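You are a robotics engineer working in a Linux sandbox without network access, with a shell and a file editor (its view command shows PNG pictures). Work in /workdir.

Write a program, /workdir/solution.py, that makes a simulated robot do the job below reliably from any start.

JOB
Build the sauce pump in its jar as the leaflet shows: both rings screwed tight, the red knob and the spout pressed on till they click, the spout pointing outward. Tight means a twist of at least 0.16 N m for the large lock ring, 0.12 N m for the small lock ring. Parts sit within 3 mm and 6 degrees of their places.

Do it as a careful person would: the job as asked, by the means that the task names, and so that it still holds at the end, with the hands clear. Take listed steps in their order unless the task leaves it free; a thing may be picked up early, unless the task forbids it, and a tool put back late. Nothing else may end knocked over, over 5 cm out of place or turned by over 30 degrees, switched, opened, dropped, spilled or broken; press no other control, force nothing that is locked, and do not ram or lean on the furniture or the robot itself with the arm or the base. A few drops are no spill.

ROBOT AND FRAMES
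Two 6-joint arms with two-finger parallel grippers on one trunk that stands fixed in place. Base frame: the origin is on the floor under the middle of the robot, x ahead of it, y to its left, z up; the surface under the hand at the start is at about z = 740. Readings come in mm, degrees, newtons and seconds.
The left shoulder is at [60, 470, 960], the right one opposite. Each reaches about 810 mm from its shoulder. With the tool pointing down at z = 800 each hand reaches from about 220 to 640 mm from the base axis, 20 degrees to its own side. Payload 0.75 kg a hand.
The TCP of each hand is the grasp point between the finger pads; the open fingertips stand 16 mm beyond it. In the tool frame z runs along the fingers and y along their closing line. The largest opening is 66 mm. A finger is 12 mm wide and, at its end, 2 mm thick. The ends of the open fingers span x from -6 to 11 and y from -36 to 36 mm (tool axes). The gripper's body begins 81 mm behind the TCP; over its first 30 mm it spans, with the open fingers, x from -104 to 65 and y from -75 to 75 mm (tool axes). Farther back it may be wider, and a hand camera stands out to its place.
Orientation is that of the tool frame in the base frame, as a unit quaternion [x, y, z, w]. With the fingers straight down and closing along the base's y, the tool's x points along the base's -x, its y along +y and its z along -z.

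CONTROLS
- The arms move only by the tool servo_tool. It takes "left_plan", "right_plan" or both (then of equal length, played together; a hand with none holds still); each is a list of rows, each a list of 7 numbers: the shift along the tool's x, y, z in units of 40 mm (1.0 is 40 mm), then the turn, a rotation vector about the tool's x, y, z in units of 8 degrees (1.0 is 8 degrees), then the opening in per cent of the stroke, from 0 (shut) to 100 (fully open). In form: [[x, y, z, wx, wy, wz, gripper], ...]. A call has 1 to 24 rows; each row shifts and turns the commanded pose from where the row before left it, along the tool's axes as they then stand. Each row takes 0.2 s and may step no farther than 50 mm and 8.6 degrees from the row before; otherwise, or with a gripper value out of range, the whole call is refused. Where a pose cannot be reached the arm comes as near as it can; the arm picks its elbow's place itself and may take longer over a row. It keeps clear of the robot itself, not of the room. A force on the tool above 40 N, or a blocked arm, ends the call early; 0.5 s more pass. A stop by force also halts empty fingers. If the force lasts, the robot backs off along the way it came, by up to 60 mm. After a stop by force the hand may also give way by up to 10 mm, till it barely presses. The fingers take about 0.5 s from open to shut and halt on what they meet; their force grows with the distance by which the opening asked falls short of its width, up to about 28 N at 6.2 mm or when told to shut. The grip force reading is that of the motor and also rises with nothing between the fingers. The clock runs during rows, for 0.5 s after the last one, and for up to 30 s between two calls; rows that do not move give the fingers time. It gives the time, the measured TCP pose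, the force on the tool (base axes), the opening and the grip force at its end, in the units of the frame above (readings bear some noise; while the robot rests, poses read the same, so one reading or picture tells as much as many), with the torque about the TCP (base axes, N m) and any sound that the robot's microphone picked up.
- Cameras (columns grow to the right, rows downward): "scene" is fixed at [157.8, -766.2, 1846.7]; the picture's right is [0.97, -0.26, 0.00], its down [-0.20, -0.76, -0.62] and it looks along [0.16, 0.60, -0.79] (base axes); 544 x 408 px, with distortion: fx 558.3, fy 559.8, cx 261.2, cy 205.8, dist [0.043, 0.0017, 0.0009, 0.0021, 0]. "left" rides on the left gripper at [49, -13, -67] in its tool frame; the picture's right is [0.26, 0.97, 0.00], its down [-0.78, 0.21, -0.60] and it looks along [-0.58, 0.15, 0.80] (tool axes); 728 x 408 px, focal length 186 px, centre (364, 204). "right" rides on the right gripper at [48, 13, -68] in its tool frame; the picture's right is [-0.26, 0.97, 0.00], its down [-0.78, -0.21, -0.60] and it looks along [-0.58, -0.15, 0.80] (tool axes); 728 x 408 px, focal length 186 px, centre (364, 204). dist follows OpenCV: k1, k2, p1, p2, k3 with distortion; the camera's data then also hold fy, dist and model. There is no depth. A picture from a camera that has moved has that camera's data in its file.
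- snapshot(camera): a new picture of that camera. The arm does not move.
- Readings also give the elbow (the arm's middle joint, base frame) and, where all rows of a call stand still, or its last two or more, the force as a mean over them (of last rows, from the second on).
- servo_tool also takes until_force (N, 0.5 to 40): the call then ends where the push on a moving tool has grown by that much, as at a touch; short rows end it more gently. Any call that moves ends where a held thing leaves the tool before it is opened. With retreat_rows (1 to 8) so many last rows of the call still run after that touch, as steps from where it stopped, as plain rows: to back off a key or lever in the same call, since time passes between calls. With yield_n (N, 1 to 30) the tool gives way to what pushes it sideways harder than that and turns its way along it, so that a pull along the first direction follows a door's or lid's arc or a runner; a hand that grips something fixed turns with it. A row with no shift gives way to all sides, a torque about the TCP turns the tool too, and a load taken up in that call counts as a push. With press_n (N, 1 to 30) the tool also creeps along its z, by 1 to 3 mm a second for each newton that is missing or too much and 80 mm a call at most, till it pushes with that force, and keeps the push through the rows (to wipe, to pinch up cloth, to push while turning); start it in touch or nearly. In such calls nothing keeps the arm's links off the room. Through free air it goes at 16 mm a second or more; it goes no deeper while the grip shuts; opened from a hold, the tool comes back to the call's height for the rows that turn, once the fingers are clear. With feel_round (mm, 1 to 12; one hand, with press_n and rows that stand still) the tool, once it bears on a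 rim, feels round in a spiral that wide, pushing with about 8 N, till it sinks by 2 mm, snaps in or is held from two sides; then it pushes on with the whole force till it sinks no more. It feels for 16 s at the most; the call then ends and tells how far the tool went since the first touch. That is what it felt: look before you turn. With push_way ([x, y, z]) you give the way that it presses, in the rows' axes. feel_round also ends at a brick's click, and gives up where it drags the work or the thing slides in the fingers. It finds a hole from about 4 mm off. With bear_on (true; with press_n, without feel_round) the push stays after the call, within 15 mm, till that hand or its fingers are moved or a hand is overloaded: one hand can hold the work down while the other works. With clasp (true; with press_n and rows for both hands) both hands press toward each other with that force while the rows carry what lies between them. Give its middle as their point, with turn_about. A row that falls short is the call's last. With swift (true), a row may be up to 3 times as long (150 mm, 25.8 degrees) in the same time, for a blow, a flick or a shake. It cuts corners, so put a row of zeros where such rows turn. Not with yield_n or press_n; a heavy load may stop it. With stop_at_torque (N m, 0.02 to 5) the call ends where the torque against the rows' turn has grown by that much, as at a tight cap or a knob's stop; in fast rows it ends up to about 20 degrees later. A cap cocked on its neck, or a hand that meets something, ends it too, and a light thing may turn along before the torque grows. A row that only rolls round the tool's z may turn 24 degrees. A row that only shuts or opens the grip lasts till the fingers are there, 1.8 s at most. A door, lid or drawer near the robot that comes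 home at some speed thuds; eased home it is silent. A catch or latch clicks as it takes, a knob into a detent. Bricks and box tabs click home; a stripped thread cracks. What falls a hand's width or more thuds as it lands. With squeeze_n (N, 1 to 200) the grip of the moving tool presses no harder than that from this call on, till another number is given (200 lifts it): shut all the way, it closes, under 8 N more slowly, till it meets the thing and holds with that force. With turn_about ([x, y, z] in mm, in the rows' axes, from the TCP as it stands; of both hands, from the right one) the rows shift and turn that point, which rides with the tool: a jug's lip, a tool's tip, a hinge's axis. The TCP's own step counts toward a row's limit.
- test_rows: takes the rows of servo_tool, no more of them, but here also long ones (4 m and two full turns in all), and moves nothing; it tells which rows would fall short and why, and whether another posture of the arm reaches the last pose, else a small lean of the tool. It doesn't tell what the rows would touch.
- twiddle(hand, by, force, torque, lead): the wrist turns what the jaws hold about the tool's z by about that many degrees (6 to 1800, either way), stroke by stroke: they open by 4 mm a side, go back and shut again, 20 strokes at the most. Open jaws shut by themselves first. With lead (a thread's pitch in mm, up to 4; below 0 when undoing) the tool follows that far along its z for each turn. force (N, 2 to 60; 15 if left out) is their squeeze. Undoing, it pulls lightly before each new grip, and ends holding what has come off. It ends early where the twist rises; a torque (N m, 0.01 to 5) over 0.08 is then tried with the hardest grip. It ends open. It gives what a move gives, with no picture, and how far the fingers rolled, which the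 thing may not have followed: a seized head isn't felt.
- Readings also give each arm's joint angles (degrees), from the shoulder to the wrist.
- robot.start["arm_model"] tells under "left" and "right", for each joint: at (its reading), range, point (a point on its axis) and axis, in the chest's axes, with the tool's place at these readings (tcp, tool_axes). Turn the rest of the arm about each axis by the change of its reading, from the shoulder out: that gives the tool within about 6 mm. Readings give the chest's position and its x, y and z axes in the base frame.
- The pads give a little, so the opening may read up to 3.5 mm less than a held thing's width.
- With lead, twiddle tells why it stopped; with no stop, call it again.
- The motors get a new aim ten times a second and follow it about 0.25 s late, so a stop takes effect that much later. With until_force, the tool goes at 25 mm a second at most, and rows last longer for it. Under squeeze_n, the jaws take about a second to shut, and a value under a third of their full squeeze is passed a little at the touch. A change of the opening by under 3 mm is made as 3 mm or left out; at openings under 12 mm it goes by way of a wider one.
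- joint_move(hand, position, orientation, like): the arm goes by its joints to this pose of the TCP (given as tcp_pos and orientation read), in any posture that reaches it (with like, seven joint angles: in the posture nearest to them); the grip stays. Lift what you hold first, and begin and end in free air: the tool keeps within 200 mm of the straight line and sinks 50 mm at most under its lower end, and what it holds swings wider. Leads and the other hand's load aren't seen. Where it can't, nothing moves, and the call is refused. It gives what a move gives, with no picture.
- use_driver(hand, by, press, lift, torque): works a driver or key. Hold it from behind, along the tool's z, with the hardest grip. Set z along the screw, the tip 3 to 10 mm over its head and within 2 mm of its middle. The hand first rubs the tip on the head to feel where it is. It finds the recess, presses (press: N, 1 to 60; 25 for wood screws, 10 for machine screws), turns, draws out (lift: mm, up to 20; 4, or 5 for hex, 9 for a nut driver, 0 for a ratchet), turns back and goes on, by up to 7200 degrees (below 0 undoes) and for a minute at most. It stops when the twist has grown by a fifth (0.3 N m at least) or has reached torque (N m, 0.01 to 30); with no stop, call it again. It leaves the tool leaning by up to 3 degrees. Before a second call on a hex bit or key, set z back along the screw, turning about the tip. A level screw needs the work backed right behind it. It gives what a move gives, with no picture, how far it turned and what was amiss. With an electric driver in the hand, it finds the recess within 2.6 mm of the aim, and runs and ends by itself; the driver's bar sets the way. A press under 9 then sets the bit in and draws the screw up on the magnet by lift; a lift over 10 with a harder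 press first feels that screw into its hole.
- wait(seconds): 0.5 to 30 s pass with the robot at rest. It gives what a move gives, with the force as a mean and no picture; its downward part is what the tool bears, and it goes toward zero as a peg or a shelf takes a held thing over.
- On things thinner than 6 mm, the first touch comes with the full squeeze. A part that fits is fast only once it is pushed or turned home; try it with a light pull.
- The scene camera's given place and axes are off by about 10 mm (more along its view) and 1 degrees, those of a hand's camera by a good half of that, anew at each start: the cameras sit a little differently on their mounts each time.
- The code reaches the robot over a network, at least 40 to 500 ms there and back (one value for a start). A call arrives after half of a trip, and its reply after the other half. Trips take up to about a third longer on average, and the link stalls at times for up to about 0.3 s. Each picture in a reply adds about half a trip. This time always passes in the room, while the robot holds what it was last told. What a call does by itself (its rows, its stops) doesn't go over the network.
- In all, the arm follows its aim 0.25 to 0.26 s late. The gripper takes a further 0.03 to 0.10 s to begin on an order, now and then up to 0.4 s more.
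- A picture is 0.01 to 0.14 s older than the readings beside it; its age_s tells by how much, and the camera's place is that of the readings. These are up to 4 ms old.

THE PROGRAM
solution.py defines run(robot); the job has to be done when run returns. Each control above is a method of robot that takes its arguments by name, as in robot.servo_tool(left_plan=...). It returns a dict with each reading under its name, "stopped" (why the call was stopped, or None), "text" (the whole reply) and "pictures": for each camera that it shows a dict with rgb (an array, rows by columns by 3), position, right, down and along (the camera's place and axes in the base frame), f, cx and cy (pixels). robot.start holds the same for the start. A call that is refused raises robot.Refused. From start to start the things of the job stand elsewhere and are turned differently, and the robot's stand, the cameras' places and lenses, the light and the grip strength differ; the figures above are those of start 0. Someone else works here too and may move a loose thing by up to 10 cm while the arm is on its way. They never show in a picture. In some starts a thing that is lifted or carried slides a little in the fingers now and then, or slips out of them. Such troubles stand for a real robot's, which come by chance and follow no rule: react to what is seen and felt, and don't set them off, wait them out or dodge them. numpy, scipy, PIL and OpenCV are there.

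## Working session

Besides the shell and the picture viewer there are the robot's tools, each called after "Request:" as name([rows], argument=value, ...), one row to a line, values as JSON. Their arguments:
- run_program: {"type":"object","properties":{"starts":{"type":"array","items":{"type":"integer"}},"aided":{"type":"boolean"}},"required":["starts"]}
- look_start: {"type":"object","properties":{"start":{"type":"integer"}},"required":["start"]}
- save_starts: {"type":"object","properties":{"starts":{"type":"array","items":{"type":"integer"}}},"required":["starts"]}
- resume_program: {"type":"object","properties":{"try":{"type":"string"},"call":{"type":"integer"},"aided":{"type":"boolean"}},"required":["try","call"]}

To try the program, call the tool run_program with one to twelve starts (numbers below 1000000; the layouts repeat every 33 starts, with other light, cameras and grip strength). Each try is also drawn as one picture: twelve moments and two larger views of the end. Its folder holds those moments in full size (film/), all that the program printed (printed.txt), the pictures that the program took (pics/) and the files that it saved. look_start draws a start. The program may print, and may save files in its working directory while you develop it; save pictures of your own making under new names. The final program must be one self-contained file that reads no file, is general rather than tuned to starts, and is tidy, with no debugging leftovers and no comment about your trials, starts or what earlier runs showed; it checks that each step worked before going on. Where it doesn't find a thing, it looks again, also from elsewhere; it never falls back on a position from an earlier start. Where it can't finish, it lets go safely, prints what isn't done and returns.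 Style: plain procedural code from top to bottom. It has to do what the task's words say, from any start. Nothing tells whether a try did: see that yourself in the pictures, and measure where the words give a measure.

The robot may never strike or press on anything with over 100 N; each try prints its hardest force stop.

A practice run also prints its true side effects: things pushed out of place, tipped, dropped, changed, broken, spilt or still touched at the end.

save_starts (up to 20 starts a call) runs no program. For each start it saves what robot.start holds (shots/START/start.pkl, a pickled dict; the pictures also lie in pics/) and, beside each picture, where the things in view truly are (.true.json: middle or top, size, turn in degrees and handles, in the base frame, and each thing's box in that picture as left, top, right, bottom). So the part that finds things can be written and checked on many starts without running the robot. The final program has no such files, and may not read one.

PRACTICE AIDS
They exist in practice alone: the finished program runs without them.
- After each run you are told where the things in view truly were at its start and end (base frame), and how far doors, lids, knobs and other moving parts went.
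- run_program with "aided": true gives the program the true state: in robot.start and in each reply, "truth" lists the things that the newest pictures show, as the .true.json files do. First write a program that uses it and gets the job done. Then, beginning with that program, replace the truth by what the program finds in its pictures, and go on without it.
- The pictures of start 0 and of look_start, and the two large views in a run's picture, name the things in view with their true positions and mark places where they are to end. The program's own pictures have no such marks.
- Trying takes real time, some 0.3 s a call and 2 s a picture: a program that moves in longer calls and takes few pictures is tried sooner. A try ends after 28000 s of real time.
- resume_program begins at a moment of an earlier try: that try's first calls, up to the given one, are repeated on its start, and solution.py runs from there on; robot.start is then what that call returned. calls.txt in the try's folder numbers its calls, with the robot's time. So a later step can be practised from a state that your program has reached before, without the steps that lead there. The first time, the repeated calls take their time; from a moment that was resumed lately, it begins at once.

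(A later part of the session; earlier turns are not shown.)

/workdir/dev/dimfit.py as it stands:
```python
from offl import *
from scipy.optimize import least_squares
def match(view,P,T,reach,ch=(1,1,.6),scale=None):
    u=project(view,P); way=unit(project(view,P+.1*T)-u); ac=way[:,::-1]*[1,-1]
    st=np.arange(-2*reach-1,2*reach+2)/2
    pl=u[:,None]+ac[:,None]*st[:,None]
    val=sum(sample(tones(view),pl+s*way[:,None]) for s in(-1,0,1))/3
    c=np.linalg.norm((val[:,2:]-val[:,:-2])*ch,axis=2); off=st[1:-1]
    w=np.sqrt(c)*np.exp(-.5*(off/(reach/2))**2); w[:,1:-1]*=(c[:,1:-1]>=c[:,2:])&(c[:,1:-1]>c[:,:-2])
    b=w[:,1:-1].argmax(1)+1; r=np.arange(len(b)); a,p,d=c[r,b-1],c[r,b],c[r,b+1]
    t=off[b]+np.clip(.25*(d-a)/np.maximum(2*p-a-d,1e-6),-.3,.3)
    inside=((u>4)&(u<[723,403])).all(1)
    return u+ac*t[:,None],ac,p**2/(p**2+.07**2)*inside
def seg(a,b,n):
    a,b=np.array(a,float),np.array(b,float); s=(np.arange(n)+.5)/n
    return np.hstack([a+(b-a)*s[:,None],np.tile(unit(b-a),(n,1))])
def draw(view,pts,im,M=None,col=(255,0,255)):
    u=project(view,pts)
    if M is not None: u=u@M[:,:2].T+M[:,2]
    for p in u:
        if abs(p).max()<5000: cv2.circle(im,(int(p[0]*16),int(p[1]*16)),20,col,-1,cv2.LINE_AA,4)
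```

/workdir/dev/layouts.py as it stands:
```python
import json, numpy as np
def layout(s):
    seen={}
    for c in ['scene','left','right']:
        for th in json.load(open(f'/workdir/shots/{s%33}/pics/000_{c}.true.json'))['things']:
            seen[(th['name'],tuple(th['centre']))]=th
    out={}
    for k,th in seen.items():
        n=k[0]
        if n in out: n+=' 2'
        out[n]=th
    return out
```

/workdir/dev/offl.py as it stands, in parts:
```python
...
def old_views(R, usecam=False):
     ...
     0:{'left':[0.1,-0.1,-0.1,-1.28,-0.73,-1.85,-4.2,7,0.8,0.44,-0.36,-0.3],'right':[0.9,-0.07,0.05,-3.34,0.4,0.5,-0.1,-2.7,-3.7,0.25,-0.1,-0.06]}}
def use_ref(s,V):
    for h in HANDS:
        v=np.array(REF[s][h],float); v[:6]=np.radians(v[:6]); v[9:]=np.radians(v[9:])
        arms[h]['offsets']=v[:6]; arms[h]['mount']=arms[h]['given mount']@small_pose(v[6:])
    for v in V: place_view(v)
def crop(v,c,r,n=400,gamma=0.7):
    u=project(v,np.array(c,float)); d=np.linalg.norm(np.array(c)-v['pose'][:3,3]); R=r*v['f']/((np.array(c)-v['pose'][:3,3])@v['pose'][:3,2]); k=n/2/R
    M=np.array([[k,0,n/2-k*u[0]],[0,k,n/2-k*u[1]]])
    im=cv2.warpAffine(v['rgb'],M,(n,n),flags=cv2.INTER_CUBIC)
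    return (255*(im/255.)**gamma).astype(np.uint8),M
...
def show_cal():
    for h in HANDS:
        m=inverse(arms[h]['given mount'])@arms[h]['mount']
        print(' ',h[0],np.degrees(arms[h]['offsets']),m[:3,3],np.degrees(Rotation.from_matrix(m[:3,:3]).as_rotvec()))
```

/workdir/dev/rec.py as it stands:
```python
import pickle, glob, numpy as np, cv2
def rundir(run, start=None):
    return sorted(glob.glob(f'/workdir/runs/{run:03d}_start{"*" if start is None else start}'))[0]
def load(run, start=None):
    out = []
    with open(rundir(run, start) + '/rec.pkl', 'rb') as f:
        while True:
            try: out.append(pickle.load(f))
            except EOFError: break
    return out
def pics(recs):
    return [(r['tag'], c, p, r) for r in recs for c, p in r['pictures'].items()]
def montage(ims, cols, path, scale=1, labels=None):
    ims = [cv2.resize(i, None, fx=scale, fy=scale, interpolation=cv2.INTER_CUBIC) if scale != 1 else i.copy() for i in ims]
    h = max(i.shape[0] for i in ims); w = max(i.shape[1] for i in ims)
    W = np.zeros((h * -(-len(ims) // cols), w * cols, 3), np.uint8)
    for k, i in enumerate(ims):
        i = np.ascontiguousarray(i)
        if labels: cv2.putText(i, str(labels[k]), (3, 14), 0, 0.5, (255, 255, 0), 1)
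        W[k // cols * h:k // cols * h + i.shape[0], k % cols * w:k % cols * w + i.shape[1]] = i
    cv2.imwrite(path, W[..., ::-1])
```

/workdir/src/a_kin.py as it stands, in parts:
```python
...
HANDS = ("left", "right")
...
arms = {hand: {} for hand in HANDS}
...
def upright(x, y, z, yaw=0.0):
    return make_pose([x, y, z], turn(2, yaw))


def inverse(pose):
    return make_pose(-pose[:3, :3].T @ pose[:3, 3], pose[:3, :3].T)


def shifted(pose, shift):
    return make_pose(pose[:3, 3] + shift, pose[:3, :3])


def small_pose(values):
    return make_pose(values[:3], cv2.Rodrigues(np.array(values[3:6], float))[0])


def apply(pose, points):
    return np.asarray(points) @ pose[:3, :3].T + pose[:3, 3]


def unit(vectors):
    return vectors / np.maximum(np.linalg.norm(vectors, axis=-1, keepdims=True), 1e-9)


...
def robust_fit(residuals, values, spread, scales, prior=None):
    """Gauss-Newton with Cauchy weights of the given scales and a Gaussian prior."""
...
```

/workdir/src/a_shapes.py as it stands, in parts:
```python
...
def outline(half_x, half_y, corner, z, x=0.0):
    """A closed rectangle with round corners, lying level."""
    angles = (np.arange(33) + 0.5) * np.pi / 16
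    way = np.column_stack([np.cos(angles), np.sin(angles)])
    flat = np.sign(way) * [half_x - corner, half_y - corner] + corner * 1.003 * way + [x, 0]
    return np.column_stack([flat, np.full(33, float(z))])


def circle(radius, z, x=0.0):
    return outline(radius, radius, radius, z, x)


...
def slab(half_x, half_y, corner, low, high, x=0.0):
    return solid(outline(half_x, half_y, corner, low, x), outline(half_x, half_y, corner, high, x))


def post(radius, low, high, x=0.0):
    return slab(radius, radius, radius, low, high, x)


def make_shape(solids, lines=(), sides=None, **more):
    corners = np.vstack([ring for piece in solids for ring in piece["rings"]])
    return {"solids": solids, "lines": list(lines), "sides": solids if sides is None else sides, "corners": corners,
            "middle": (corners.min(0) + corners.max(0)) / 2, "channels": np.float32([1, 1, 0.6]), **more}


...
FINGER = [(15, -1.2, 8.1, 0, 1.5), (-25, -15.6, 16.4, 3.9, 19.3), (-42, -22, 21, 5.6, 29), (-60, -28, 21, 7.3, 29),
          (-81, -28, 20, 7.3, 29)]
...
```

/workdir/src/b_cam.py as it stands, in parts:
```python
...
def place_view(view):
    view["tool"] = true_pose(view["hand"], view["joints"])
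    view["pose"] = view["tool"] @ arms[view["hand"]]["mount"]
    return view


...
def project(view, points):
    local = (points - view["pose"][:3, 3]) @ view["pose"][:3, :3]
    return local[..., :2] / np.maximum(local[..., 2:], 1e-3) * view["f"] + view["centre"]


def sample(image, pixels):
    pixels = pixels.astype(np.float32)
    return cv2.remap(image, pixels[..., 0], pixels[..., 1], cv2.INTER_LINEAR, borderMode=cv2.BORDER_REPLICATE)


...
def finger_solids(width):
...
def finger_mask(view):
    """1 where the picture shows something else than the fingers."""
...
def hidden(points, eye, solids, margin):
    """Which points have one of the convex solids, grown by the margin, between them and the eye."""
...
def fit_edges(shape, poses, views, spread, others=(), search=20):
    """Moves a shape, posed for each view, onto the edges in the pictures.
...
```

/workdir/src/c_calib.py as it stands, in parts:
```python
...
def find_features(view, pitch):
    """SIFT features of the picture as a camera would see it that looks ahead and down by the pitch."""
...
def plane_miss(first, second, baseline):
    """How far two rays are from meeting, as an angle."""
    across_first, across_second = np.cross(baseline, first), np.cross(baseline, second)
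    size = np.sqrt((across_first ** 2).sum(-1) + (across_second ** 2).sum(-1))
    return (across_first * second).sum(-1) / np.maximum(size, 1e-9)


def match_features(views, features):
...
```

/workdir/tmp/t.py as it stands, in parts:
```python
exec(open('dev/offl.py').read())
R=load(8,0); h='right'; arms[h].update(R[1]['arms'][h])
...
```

```bash
cd /workdir && python3 - <<'E'
s=open('dev/offl.py').read()
a=s.index('REF={'); b=s.index('def use_ref')
s=s[:a]+'''REF={26:{'left':[.87,.02,.01,1.33,3.34,-1.44,-.93,-2.27,2.32,-.18,.11,-.33],'right':[1.54,.08,-.05,-.42,-3.52,2.48,-6.59,-.15,-.88,.57,-.65,.63]},
     0:{'left':[.03,-.15,-.11,-1.16,-.83,-1.74,-4.57,7.63,1.66,.55,-.26,-.4],'right':[.86,-.05,-.01,-3.36,.47,.47,-.06,-2.62,-3.93,.21,-.11,0]}}
'''+s[b:]
open('dev/offl.py','w').write(s)
E
cat >> dev/dimfit.py <<'E'
def resample(line,n):
    L=np.r_[0,np.cumsum(np.linalg.norm(np.diff(line,axis=0),axis=1))]; s=(np.arange(n)+.5)/n*L[-1]
    a,b=(np.array([np.interp(s+d,L,ax) for ax in line.T]).T for d in(-.3,.3))
    return np.hstack([(a+b)/2,unit(b-a)])
def dimfit(fn,p0,psp,pose,views,posesp=(5,5,3,.01,.01,.05),n=50,reaches=(6,4,3,2,2),per_view=.5):
    """fn(p)->(solids,lines); returns p, poses"""
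    names=list(p0); k=len(names); poses=pose if isinstance(pose,list) else [pose]*len(views)
    x=np.r_[[p0[a] for a in names],np.zeros(6+3*len(views))].astype(float); x0=x.copy()
    sp=np.r_[[psp.get(a,3.) for a in names],posesp,np.full(3*len(views),per_view)]
    def pts(x): return np.vstack([resample(l,n) for l in fn(**dict(zip(names,x)))[1]])
    def P(x,i): return shifted(poses[i]@small_pose(x[k:k+6]),x[k+6+3*i:k+9+3*i])
    for reach in reaches:
        L=pts(x); sol=fn(**dict(zip(names,x)))[0]; obs=[]
        for i,v in enumerate(views):
            T=P(x,i); eye=apply(inverse(T),v['pose'][:3,3])
            vis=~hidden(L[:,:3],eye,sol,-.3)&~hidden(apply(inverse(v['tool'])@T,L[:,:3]),apply(inverse(v['tool']),v['pose'][:3,3]),finger_solids(v['width']),.7)
            t,ac,w=match(v,apply(T,L[:,:3]),L[:,3:]@T[:3,:3].T,reach); obs.append((t,ac,w*vis))
        def res(x):
            L=pts(x)[:,:3]
            return np.r_[np.concatenate([((project(v,apply(P(x,i),L))-t)*ac).sum(1)*w for i,(v,(t,ac,w)) in enumerate(zip(views,obs))]),(x-x0)/sp]
        x=least_squares(res,x,loss='cauchy',f_scale=.5,x_scale=sp,max_nfev=15).x
    print({a:round(float(b),2) for a,b in zip(names,x)},'pose',x[k:k+6]*[1,1,1,57,57,57])
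    return [(v,apply(P(x,i),pts(x)[obs[i][2]>0,:3])) for i,v in enumerate(views)]
def tiles(res,r,n=440,gamma=.6):
    ims=[]
    for v,P in res:
        if len(P)==0: continue
        im,M=crop(v,(P.max(0)+P.min(0))/2,r,n,gamma); draw(v,P,im,M); ims.append(im)
    return ims
def truth_pose(t): return upright(t['centre'][0],t['centre'][1],740,np.radians(t['yaw']))
E
cat > dev/t6.py <<'E'
from dimfit import *
from layouts import layout
V=old_views(load(6)); use_ref(26,V); L=layout(26); ims=[]
def go(name,fn,p0,idx,r,psp={},show=(0,1),pose=None,yaw=.01,**kw):
    views=[V[i] for i in idx]; T=truth_pose(L[name]) if pose is None else pose
    sol,lines=fn(**p0); d,sc,n=fit_edges(make_shape(sol,lines),[T]*len(views),views,[5,5,3,0,0,yaw]); print(name,d[:3,3],sc,n)
    res=dimfit(fn,p0,psp,T@d,views,**kw); t=tiles(res,r); ims.extend(t[i] for i in show)
def collar(R,H,h): return [post(R,0,H)],[circle(R,0),circle(R,H),circle(h,H)]
go('portion collar',collar,dict(R=12,H=11,h=5.5),[13,14,15,16],22,show=(3,0))
def bush(r0,r1,r2,z1,z2,H,h): return [post(r0,0,z1),post(r1,z1,z2),post(r2,z2,H)],[circle(r0,0),circle(r1,z1),circle(r1,z2),circle(r2,z2),circle(r2,H),circle(h,H)]
go('guide bush',bush,dict(r0=14.5,r1=17.5,r2=9,z1=8,z2=11,H=23,h=5.5),[17,18,19,13,14,15,16,20],30,dict(H=.2),show=(2,0))
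def ring(R,H,h): return [post(R,0,H)],[circle(R,0),circle(R,H),circle(h,H)]
go('large lock ring',ring,dict(R=23.5,H=28,h=10.5),[20,21,22,17],38,dict(H=.1),show=(2,0))
go('small lock ring',ring,dict(R=16.5,H=15,h=13),[10,11,12,6,7,8,9],28,dict(H=.1),show=(2,0))
def rod(R,z1,r): return [post(R,0,z1),post(5,z1,112)],[circle(R,0),circle(R,z1),circle(r,115)]
go('piston rod',rod,dict(R=14.5,z1=10,r=3.5),[33,34,35,36],70,show=(3,0))
def body(x1,R1,h1,x2,R2,h2,H2,zp,c,hx,hy): return [slab(hx,hy,c,0,zp),post(R1,zp,132,x1),post(R2,zp,H2,x2)],[outline(hx,hy,c,zp),circle(R1,132,x1),circle(h1,132,x1),circle(R2,H2,x2),circle(h2,H2,x2)]
go('pump body',body,dict(x1=-28,R1=18,h1=15,x2=34,R2=12,h2=9,H2=132,zp=4,c=8,hx=52,hy=21),[37,38,39,40],90,show=(1,3),yaw=.03,reaches=(12,8,6,4,3,2,2))
def lid(z1,c,bx,by,bc,x1,h1,x2,h2,x0): return [slab(72,47,c,0,z1),slab(bx,by,bc,z1,22,x0)],[outline(72,47,c,0),outline(72,47,c,z1),outline(bx,by,bc,22,x0),circle(h1,22,x1),circle(h2,22,x2)]
V8=old_views(load(8,26)); use_ref(26,V8); n=len(V); V+=V8
go('pump lid',lid,dict(z1=8,c=12,bx=55,by=25,bc=10,x1=28,h1=19,x2=-34,h2=13,x0=0),[n+2,n+4,n+12],95,show=(0,1),yaw=.03,reaches=(8,6,4,3,2,2))
def jar(c,z1,wx,wy,wc): return [],[outline(80,55,c,z1),outline(wx,wy,wc,112)]
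go('pump jar',jar,dict(c=15,z1=10,wx=70,wy=45,wc=12),[23,24,25,26],120,show=(0,3),yaw=.03,reaches=(12,8,6,4,3,2,2),n=100)
montage(ims,4,'tmp/m.png')
E
python3 dev/t6.py
```

```text
portion collar [-1.64 -8.12 -0.42] 0.3280529455380431 356
{'R': 12.09, 'H': 9.86, 'h': 5.31} pose [ 0.87 -0.    1.21 -0.15  0.16  0.08]
guide bush [2.32 5.37 0.15] 0.37540989244099937 1125
{'r0': 13.97, 'r1': 17.48, 'r2': 8.59, 'z1': 7.13, 'z2': 10.54, 'H': 22.56, 'h': 5.51} pose [-0.45 -0.1   0.89 -0.06  0.08 -0.32]
large lock ring [ 5.35 -1.96  0.46] 0.3563052654681008 622
{'R': 23.47, 'H': 28.0, 'h': 10.14} pose [ 0.22 -0.22  0.34 -0.69 -0.74  0.09]
small lock ring [ 5.91 -7.62  0.08] 0.2731792397856012 830
{'R': 16.69, 'H': 14.98, 'h': 12.18} pose [-0.02 -0.15 -0.31 -0.24  0.15 -6.2 ]
piston rod [7.45 3.55 2.76] 0.47884052858368203 576
{'R': 14.87, 'z1': 9.89, 'r': 3.75} pose [-1.26 -0.44 -3.76  0.14 -0.1   0.01]
pump body [ 8.56 -9.74  0.46] 0.2058509022432895 1360
{'x1': -25.29, 'R1': 14.74, 'h1': 14.74, 'x2': 40.01, 'R2': 10.5, 'h2': 10.5, 'H2': 131.0, 'zp': 14.93, 'c': 11.41, 'hx': 51.96, 'hy': 20.63} pose [ 2.25 -0.37 -0.39  0.06 -2.33 -0.69]
pump lid [-8.61 -2.51  3.4 ] 0.2695459024822176 584
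{'z1': 9.54, 'c': 13.51, 'bx': 57.16, 'by': 25.0, 'bc': 12.35, 'x1': 36.21, 'h1': 12.21, 'x2': -30.08, 'h2': 18.78, 'x0': -1.03} pose [ 0.63  1.1  -2.41  0.11 -0.13  0.06]Traceback (most recent call last):
  File "/workdir/dev/t6.py", line 23, in <module>
    go('pump jar',jar,dict(c=15,z1=10,wx=70,wy=45,wc=12),[23,24,25,26],120,show=(0,3),yaw=.03,reaches=(12,8,6,4,3,2,2),n=100)
    ~~^^^^^^^^^^^^^^^^^^^^^^^^^^^^^^^^^^^^^^^^^^^^^^^^^^^^^^^^^^^^^^^^^^^^^^^^^^^^^^^^^^^^^^^^^^^^^^^^^^^^^^^^^^^^^^^^^^^^^^^
  File "/workdir/dev/t6.py", line 6, in go
    sol,lines=fn(**p0); d,sc,n=fit_edges(make_shape(sol,lines),[T]*len(views),views,[5,5,3,0,0,yaw]); print(name,d[:3,3],sc,n)
                                         ~~~~~~~~~~^^^^^^^^^^^
  File "/workdir/src/a_shapes.py", line 35, in make_shape
    corners = np.vstack([ring for piece in solids for ring in piece["rings"]])
    return _nx.concatenate(arrs, 0, dtype=dtype, casting=casting)
           ~~~~~~~~~~~~~~~^^^^^^^^^^^^^^^^^^^^^^^^^^^^^^^^^^^^^^^
ValueError: need at least one array to concatenate
```

View /workdir/tmp/m.png

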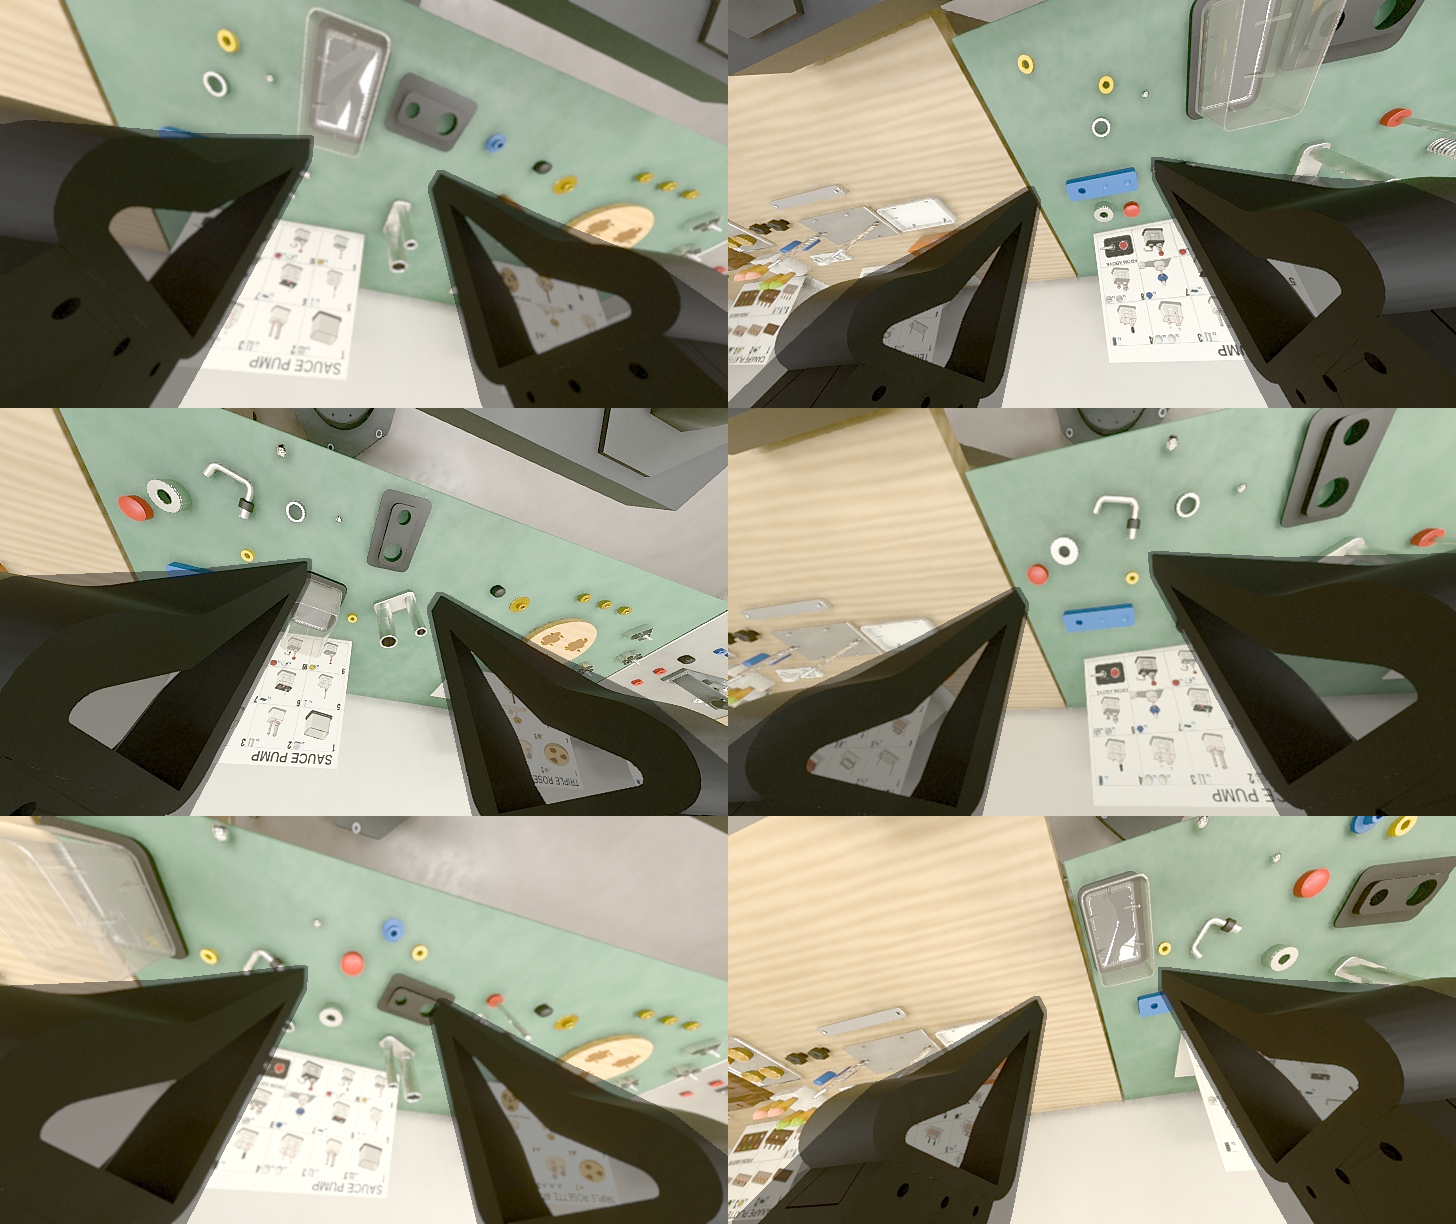

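```bash
cd /workdir && cat > dev/t5.py <<'E'
from offl import *
from layouts import layout
import pickle
for s in (26,0):
    V=old_views(load(7,s))[2:50]; use_ref(s,V); views=V
    mounts=[arms[h]['mount'] for h in HANDS]; sh=[arms[h]['shoulder'].copy() for h in HANDS]
    pairs = np.vstack([match_features(views, [find_features(place_view(view), pitch) for view in views]) for pitch in (30, 90)])
    first, second = pairs[:, 0].astype(int), pairs[:, 1].astype(int)
    def misses(values):
        for k,(hand, mount, own) in enumerate(zip(HANDS, mounts, values.reshape(2, -1))):
            arms[hand]["offsets"], arms[hand]["mount"] = own[:6], mount @ small_pose(own[6:12]); arms[hand]['shoulder']=sh[k]+own[12:15]
        poses = np.array([place_view(view)["pose"] for view in views])
        return plane_miss(np.einsum("nij,nj->ni", poses[first, :3, :3], pairs[:, 2:5]), np.einsum("nij,nj->ni", poses[second, :3, :3], pairs[:, 5:8]), poses[second, :3, 3] - poses[first, :3, 3])
    x0=np.concatenate([np.r_[arms[h]['offsets'],np.zeros(9)] for h in HANDS])
    for ss in (1e-3,5):
        spread = np.tile(np.r_[np.radians([1, 0.2, 0.2, 2.5, 2.5, 2.5]), [0.3] * 3, np.radians([0.15] * 3),[ss]*3], 2)
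        x,e=robust_fit(misses,x0,spread/8,[.004,.002,.002,.002,.002,.002,.002,.002])
        m=misses(x); cross=np.array([views[a]['hand']!=views[b]['hand'] for a,b in zip(first,second)])
        print(s,ss,np.median(abs(m[cross]))*186,np.median(abs(m[~cross]))*186,x.reshape(2,-1)[:,12:].ravel()); show_cal()
    R=pickle.load(open(f'/workdir/shots/{s}/start.pkl','rb')); print([np.round(R['arm_model'][h]['point'][1],1) for h in HANDS],R['chest position'],R['chest axes'])
E
python3 dev/t5.py; sed -i 's/def jar(c,z1,wx,wy,wc): return \[\]/def jar(c,z1,wx,wy,wc): return [slab(80,55,c,0,z1)]/; s/d,sc,n=fit_edges(make_shape(sol,lines),\[T\]/T=upright(0,0,0,.021)@T; d,sc,n=fit_edges(make_shape(sol,lines),[T]/; s/x1=-28,R1=18,h1=15,x2=34,R2=12,h2=9/x1=-30,R1=18,h1=15,x2=36,R2=12,h2=9/; s/x1=28,h1=19,x2=-34,h2=13/x1=-30,h1=19,x2=36,h2=12.3/; s/reaches=(12,8,6,4,3,2,2))/reaches=(4,3,2,2))/' dev/t6.py; python3 dev/t6.py
```

```text
26 0.001 nan 0.2524627924273889 [0. 0. 0. 0. 0. 0.]
  l [ 0.87  0.02  0.01  1.33  3.34 -1.44] [-0.93 -2.27  2.32] [-0.18  0.11 -0.33]
  r [ 1.54  0.17 -0.08 -0.43 -3.5   2.47] [-6.65 -0.17 -0.63] [ 0.59 -0.65  0.65]
26 5 nan 0.25246279351715717 [ 0.  0.  0.  0.  0. -0.]
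  l [ 0.87  0.02  0.01  1.33  3.34 -1.44] [-0.93 -2.27  2.32] [-0.18  0.11 -0.33]
  r [ 1.54  0.17 -0.08 -0.43 -3.5   2.47] [-6.65 -0.17 -0.63] [ 0.59 -0.65  0.65]
[array([ 60., 470.,   0.]), array([  60., -470.,    0.])] [-0.1, 0.1, 960.0] [[1.0, 0.0, 0.0], [0.0, 1.0, 0.0], [0.0, 0.0, 1.0]]
0 0.001 nan 0.16010406542865577 [ 0.  0.  0.  0. -0.  0.]
  l [ 0.03 -0.15 -0.11 -1.16 -0.83 -1.74] [-4.57  7.63  1.66] [ 0.55 -0.26 -0.4 ]
  r [ 0.86 -0.23 -0.04 -3.36  0.54  0.44] [-0.18 -2.65 -3.91] [ 0.19 -0.11  0.04]
0 5 nan 0.16010406757914838 [ 0.  0.  0. -0.  0. -0.]
  l [ 0.03 -0.15 -0.11 -1.16 -0.83 -1.74] [-4.57  7.63  1.66] [ 0.55 -0.26 -0.4 ]
  r [ 0.86 -0.23 -0.04 -3.36  0.54  0.44] [-0.18 -2.65 -3.91] [ 0.19 -0.11  0.04]
[array([ 60., 470.,   0.]), array([  60., -470.,    0.])] [0.0, -0.0, 960.0] [[1.0, 0.0, 0.0], [0.0, 1.0, 0.0], [0.0, 0.0, 1.0]]
portion collar [-0.73  0.12 -0.05] 0.4559512890879247 357
{'R': 12.08, 'H': 9.85, 'h': 5.31} pose [ 0.08 -0.    0.88 -0.17  0.19  0.07]
guide bush [-0.01 -1.21  0.41] 0.3979286040176738 1126
{'r0': 13.97, 'r1': 17.47, 'r2': 8.59, 'z1': 7.1, 'z2': 10.51, 'H': 22.51, 'h': 5.51} pose [-0.3  -0.13  0.7  -0.11  0.12 -0.5 ]
large lock ring [-1.05  0.26  0.52] 0.3599572070707893 623
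{'R': 23.43, 'H': 28.0, 'h': 10.13} pose [ 0.15 -0.21  0.39 -0.69 -0.8  -0.11]
small lock ring [-0.78 -1.54  0.4 ] 0.30458929028788917 834
{'R': 16.7, 'H': 14.99, 'h': 12.16} pose [ 0.03  0.31 -0.58 -0.16  0.15 -7.27]
piston rod [-0.02  1.52  2.94] 0.4861176881411341 577
{'R': 14.88, 'z1': 9.73, 'r': 3.74} pose [-1.31 -0.55 -3.19  0.12 -0.07  0.13]
pump body [2.03 0.85 0.34] 0.26038291748024167 1343
{'x1': -29.6, 'R1': 18.15, 'h1': 14.72, 'x2': 37.06, 'R2': 11.5, 'h2': 9.32, 'H2': 132.82, 'zp': 14.44, 'c': 11.62, 'hx': 52.14, 'hy': 20.7} pose [ 0.41  0.   -0.85 -0.01 -0.41 -0.33]
pump lid [ 0.76 -1.2   2.89] 0.3108540076023409 583
{'z1': 9.54, 'c': 13.51, 'bx': 57.17, 'by': 25.0, 'bc': 12.34, 'x1': -30.07, 'h1': 18.77, 'x2': 36.21, 'h2': 12.21, 'x0': -1.03} pose [ 0.19  1.36 -1.89  0.11 -0.14  0.34]
pump jar [ 2.17  4.56 -0.18] 0.39195528139634966 479
{'c': 18.8, 'z1': 10.26, 'wx': 69.32, 'wy': 43.92, 'wc': 11.61} pose [-0.22 -0.15  0.85  0.08  0.16  0.18]
numpy/_core/fromnumeric.py:3860: RuntimeWarning: Mean of empty slice.
  return _methods._mean(a, axis=axis, dtype=dtype,
numpy/_core/_methods.py:144: RuntimeWarning: invalid value encountered in scalar divide
  ret = ret.dtype.type(ret / rcount)
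```

View /workdir/tmp/m.png

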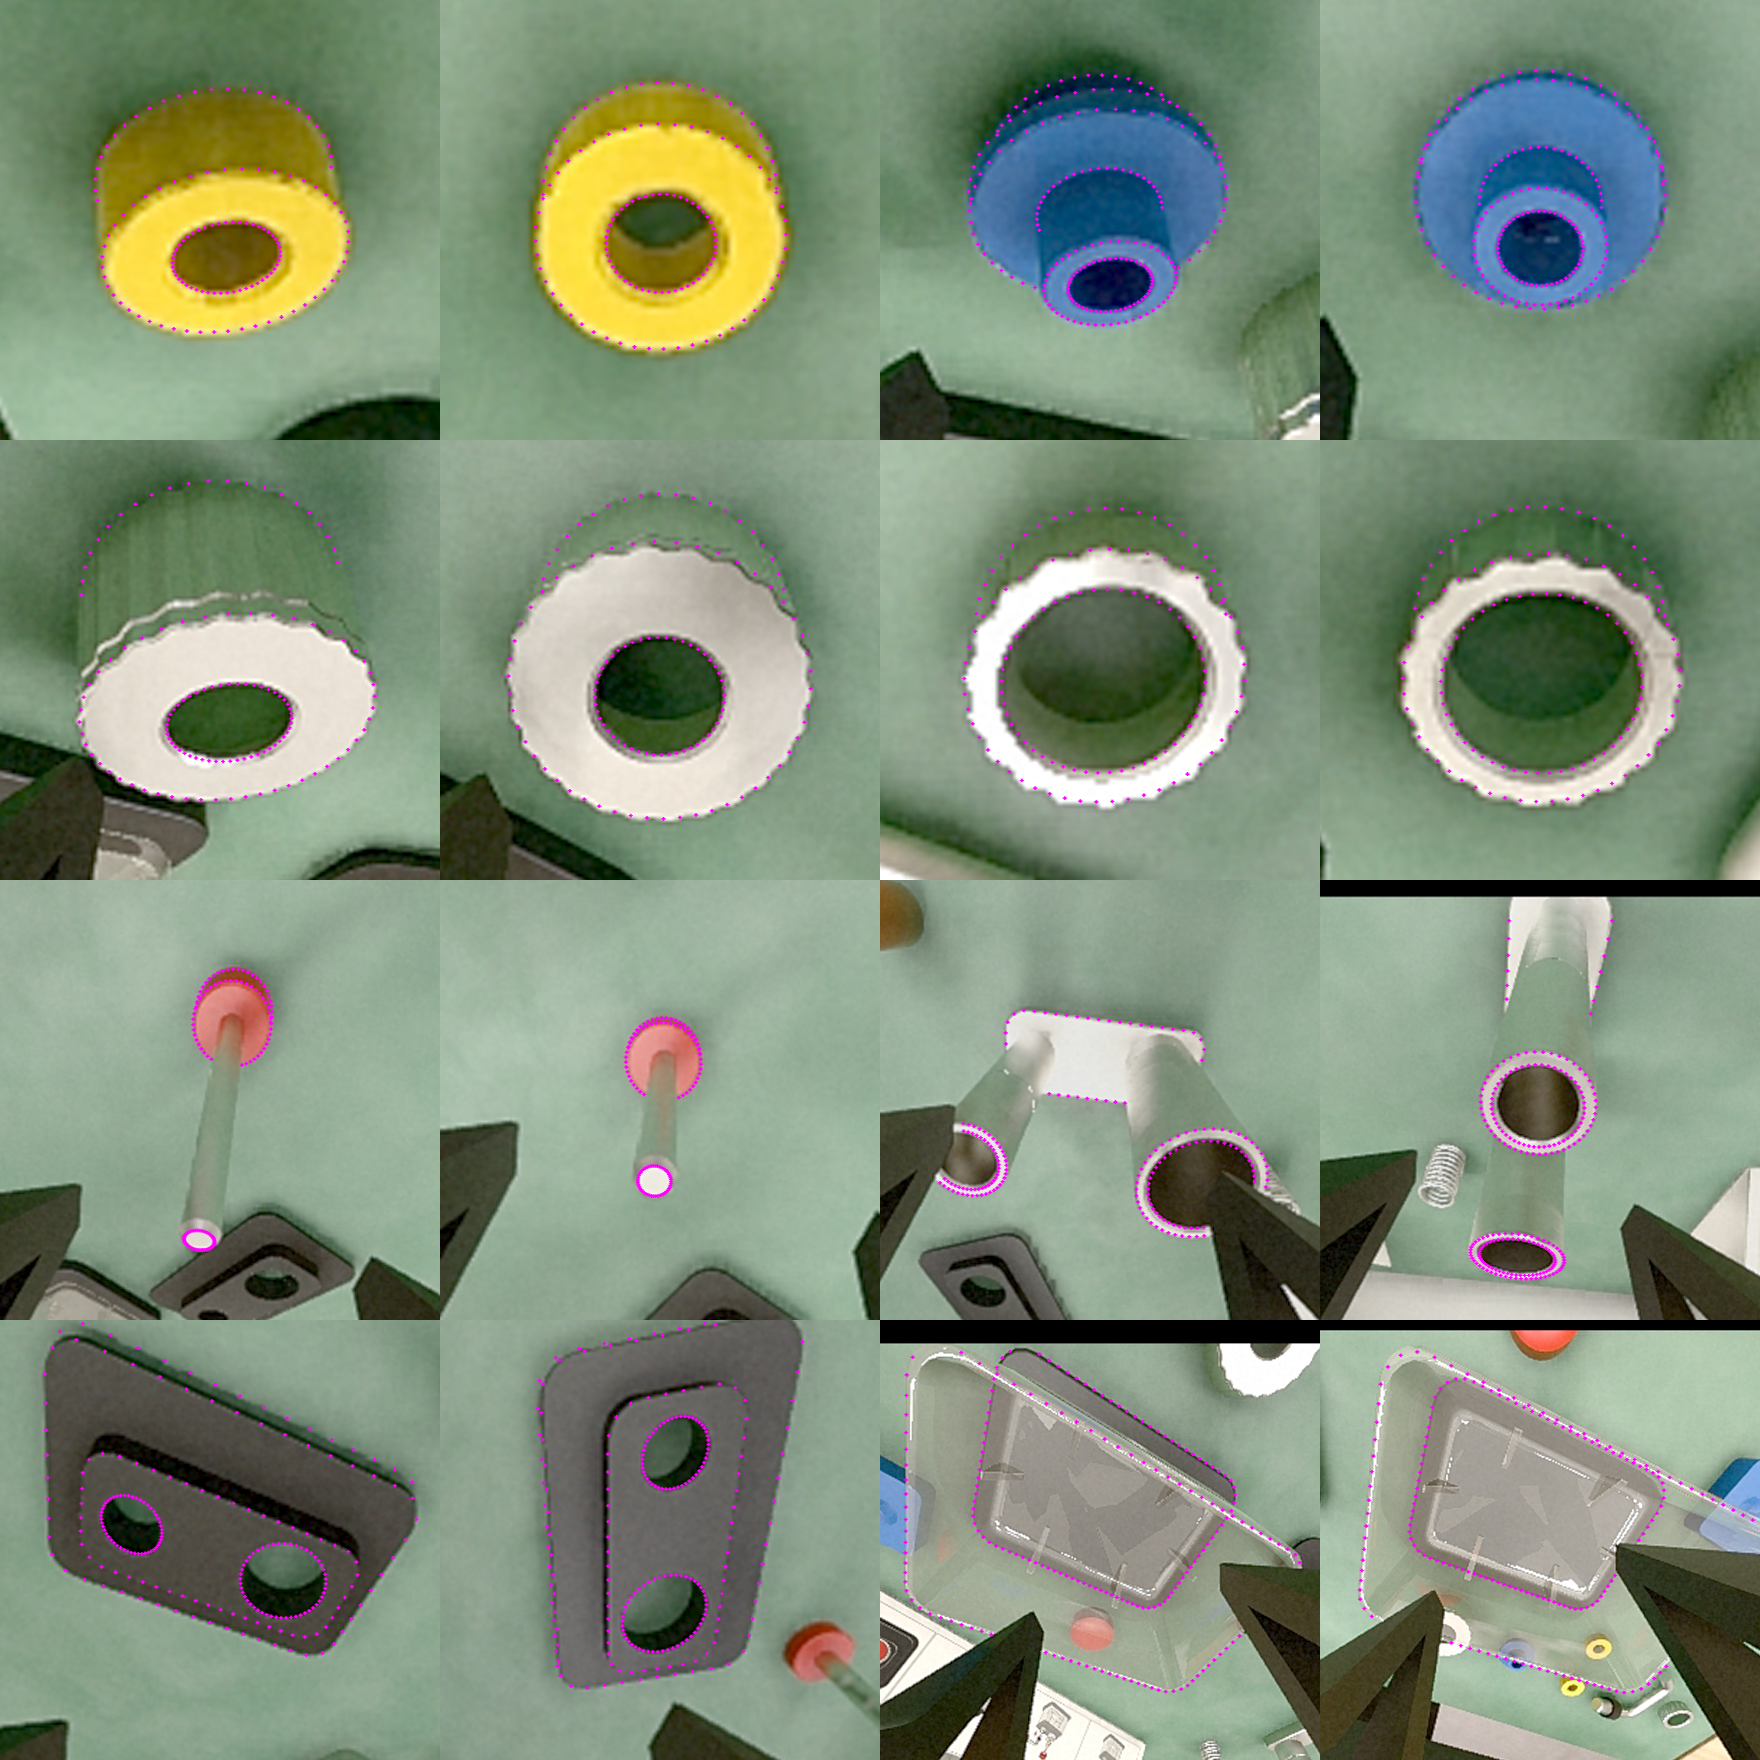

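```bash
cd /workdir && sed -i 's/V=old_views(load(7,s))\[2:50\]/V=old_views(load(7,s)); V=[v for v in V if v["hand"]=="left"][1:25]+[v for v in V if v["hand"]=="right"][1:25]/; /start.pkl/d' dev/t5.py && python3 dev/t5.py
cat > dev/t7.py <<'E'
from dimfit import *
from layouts import layout
V=old_views(load(6)); use_ref(26,V); L=layout(26); G=upright(0,0,0,.021)
def ortho(v,c,z,r,n=600):
    g=np.linspace(-r,r,n); X,Y=np.meshgrid(g,-g); P=np.dstack([c[0]+X,c[1]+Y,X*0+z])
    im=(255*(sample(v['rgb'],project(v,P))/255.)**.7).astype(np.uint8)
    for k in range(-int(r//10),int(r//10)+1):
        p=int((k*10+r)/2/r*(n-1)); im[p,::4]=im[::4,p]=(255,0,255) if k==0 else (0,0,255)
    return im
c=apply(G,L['pump spout']['centre']); print(c)
ims=[ortho(V[i],c,750,60) for i in (6,7,8)]
V7=old_views(load(7,26)); use_ref(26,V7)
k=apply(G,L['plunger knob']['centre'])
best=sorted([v for v in V7+V if finger_mask(v)[tuple(np.clip(project(v,k)[::-1],0,[407,727]).astype(int))] and (abs(project(v,k)-[364,204])<[330,180]).all()],key=lambda v:np.linalg.norm(v['pose'][:3,3]-k))
ims+=[crop(v,k,32,600)[0] for v in best[:3]]
montage(ims,3,'tmp/m.png')
def knob(R,z1,r): return [post(R,0,z1)],[circle(R,0),circle(R,z1)]
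T=G@truth_pose(L['plunger knob']); dimfit(knob,dict(R=20,z1=17,r=0),{},T,best[:8],posesp=(3,3,.5,.01,.01,.01))
E
python3 dev/t7.py
```

```text
26 0.001 0.32921110040792434 0.24197215322273502 [ 0. -0. -0. -0.  0.  0.]
  l [ 0.95 -0.14  0.13  1.35  3.33 -1.15] [-0.84 -2.23  2.39] [-0.19  0.07 -0.38]
  r [ 1.68  0.03 -0.1  -0.45 -3.42  2.51] [-6.62 -0.19 -0.76] [ 0.58 -0.64  0.65]
26 5 0.29637664902466754 0.24066390600466675 [ 0.26 -2.15 -0.69 -0.26  2.15  0.69]
  l [ 1.05 -0.15  0.11  1.35  3.35 -1.15] [-0.85 -2.23  2.38] [-0.19  0.08 -0.38]
  r [ 1.52  0.1  -0.09 -0.45 -3.44  2.51] [-6.62 -0.18 -0.74] [ 0.58 -0.64  0.65]
0 0.001 0.1598182254685487 0.1626733465319235 [ 0. -0.  0. -0.  0. -0.]
  l [ 0.02 -0.17 -0.12 -1.23 -0.7  -1.77] [-4.56  7.52  1.48] [ 0.57 -0.25 -0.4 ]
  r [ 0.89 -0.06  0.07 -3.36  0.44  0.46] [-0.06 -2.57 -3.81] [ 0.22 -0.12 -0.  ]
0 5 0.15250659690889992 0.15731074665885336 [-0.01 -0.13  1.93  0.01  0.13 -1.93]
  l [ 0.02 -0.06 -0.07 -1.24 -0.76 -1.78] [-4.55  7.53  1.52] [ 0.58 -0.25 -0.4 ]
  r [ 0.87 -0.17  0.01 -3.36  0.52  0.45] [-0.07 -2.57 -3.87] [ 0.21 -0.11  0.  ]
[ 330.8 -225.1  751. ]
{'R': 19.79, 'z1': 16.08, 'r': -0.0} pose [-0.32  0.31  1.33  1.58  0.15 -0.01]
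```

View /workdir/tmp/m.png

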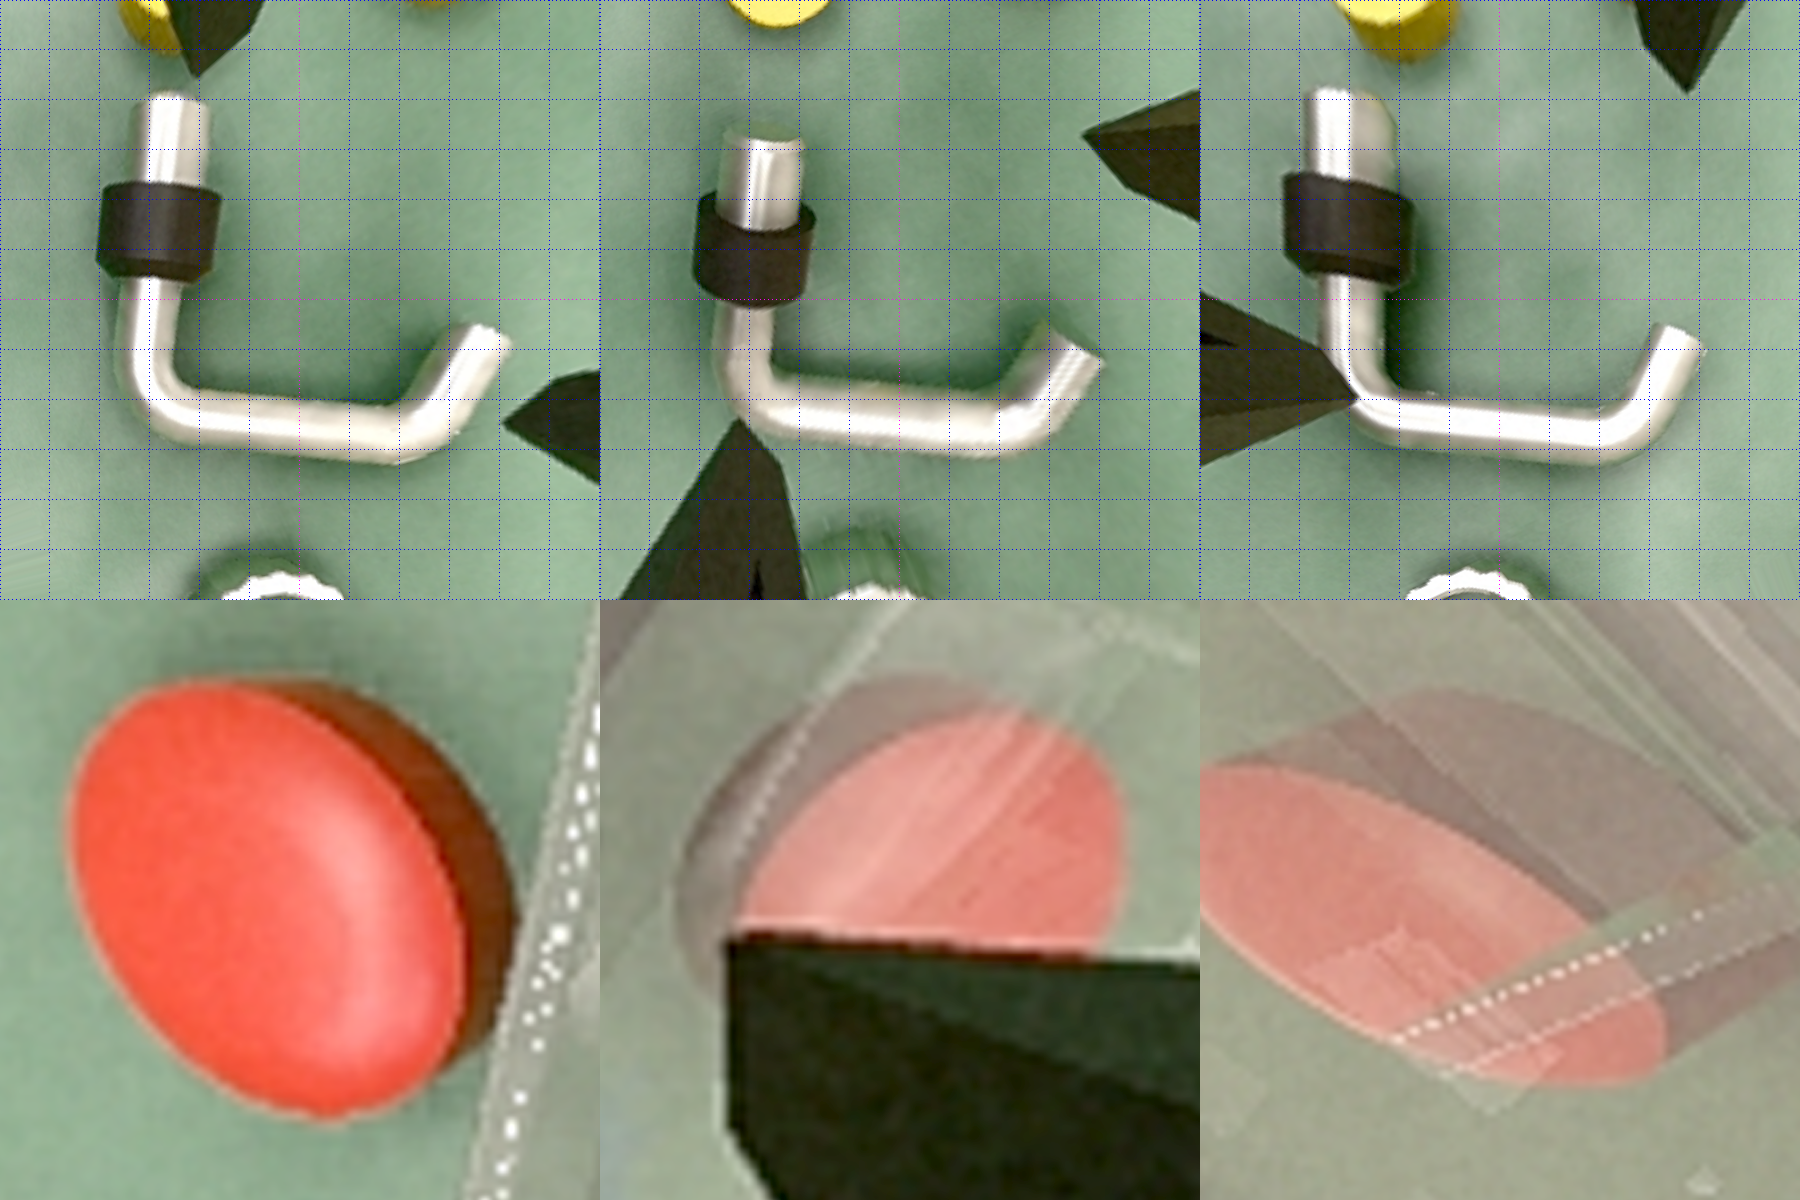

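```bash
cd /workdir
python3 - <<'E'
import sys; sys.path.insert(0,'/workdir/dev')
from layouts import *
import collections
np.set_printoptions(precision=0, suppress=True, linewidth=200)
D=collections.defaultdict(list)
for s in range(33):
    L=layout(s)
    for k,t in L.items(): D[k].append(t['centre'][:2]+[t['yaw']]+t['size'])
for k,v in D.items():
    v=np.array(v); d=np.minimum(np.hypot(v[:,0]-60,v[:,1]-470),np.hypot(v[:,0]-60,v[:,1]+470))
    print(k,len(v),v[:,:3].min(0),v[:,:3].max(0),v[0,3:],'d',np.sort(d)[-6:])
for s in range(33):
    L=layout(s); j=L['pump jar']; print(s,j['centre'][:2],j['yaw'],end=' | ')
E
```

```text
pump jar 33 [ 326. -275. -179.] [626. 133. 170.] [160. 110. 112.] d [644. 657. 663. 673. 676. 688.]
pump body 33 [ 313.  -69. -177.] [704. 433. 176.] [104.  42. 132.] d [638. 639. 652. 658. 689. 713.]
large valve ball 33 [ 274. -403. -169.] [652. 232. 166.] [19. 19. 19.] d [640. 653. 654. 661. 678. 694.]
small valve ball 33 [ 281. -367. -157.] [627. 131. 180.] [14. 14. 14.] d [568. 575. 582. 590. 595. 615.]
pump spring 33 [ 297.  -48. -176.] [659. 497. 179.] [28. 27. 45.] d [595. 608. 621. 694. 696. 708.]
piston rod 33 [294. 130.  52.] [617. 441. 125.] [ 29.  29. 115.] d [540. 555. 559. 564. 601. 646.]
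pump lid 33 [ 297.   49. -176.] [560. 376. 180.] [144.  94.  22.] d [502. 520. 522. 553. 569. 654.]
guide bush 33 [ 260. -182. -174.] [672. 391. 173.] [35. 35. 23.] d [591. 593. 610. 649. 688. 702.]
portion collar 33 [ 308. -300. -167.] [642. 315. 176.] [24. 23. 11.] d [597. 660. 670. 680. 681. 719.]
portion collar 2 33 [ 257. -265. -179.] [660. 259. 164.] [24. 23. 11.] d [570. 572. 593. 599. 668. 685.]
large lock ring 33 [ 289. -365. -175.] [734.  41. 176.] [48. 48. 28.] d [655. 681. 686. 689. 718. 719.]
small lock ring 33 [ 313. -384. -176.] [727.  55. 144.] [34. 34. 15.] d [653. 665. 675. 685. 695. 697.]
plunger knob 33 [ 280. -405. -173.] [680. 100. 176.] [40. 38. 22.] d [573. 601. 615. 643. 656. 658.]
pump spout 33 [ 326. -439. -159.] [732.  80. 179.] [85. 23. 66.] d [657. 663. 668. 687. 693. 721.]
drying block 30 [ 491. -320.  -90.] [606. -74. -61.] [160.  50.  20.] d [581. 586. 606. 611. 622. 622.]
wooden grip 21 [430. 310.  90.] [480. 510.  90.] [28. 27. 80.] d [424. 434. 434. 449. 449. 449.]
end knob 4 [390. 380.  90.] [440. 480.  90.] [28. 27. 21.] d [330. 332. 391. 391.]
sauce pump leaflet 1 [ 720.  -40. -104.] [ 720.  -40. -104.] [420. 193. 265.] d [788.]
0 [326.0, 63.0] -179.0 | 1 [552.0, 120.0] -8.0 | 2 [420.0, -275.0] 0.0 | 3 [517.0, 24.0] 75.0 | 4 [448.0, -56.0] -86.0 | 5 [485.0, -20.0] -90.0 | 6 [539.0, -39.0] -157.0 | 7 [517.0, -19.0] 68.0 | 8 [436.0, 43.0] -93.0 | 9 [595.0, 57.0] 93.0 | 10 [462.0, -30.0] -81.0 | 11 [426.0, -29.0] 90.0 | 12 [549.0, 8.0] -167.0 | 13 [472.0, -30.0] -87.0 | 14 [524.0, -38.0] -86.0 | 15 [507.0, -34.0] -97.0 | 16 [469.0, -87.0] -87.0 | 17 [491.0, 133.0] -152.0 | 18 [551.0, 24.0] 121.0 | 19 [487.0, -128.0] -85.0 | 20 [535.0, 16.0] 170.0 | 21 [490.0, -133.0] 90.0 | 22 [512.0, -92.0] -5.0 | 23 [559.0, 74.0] 2.0 | 24 [472.0, 20.0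] 76.0 | 25 [515.0, -39.0] -92.0 | 26 [429.0, -35.0] -88.0 | 27 [526.0, -82.0] -90.0 | 28 [490.0, -85.0] -81.0 | 29 [574.0, -121.0] -88.0 | 30 [521.0, -40.0] 8.0 | 31 [626.0, -78.0] -85.0 | 32 [443.0, -57.0] 83.0 | 
```

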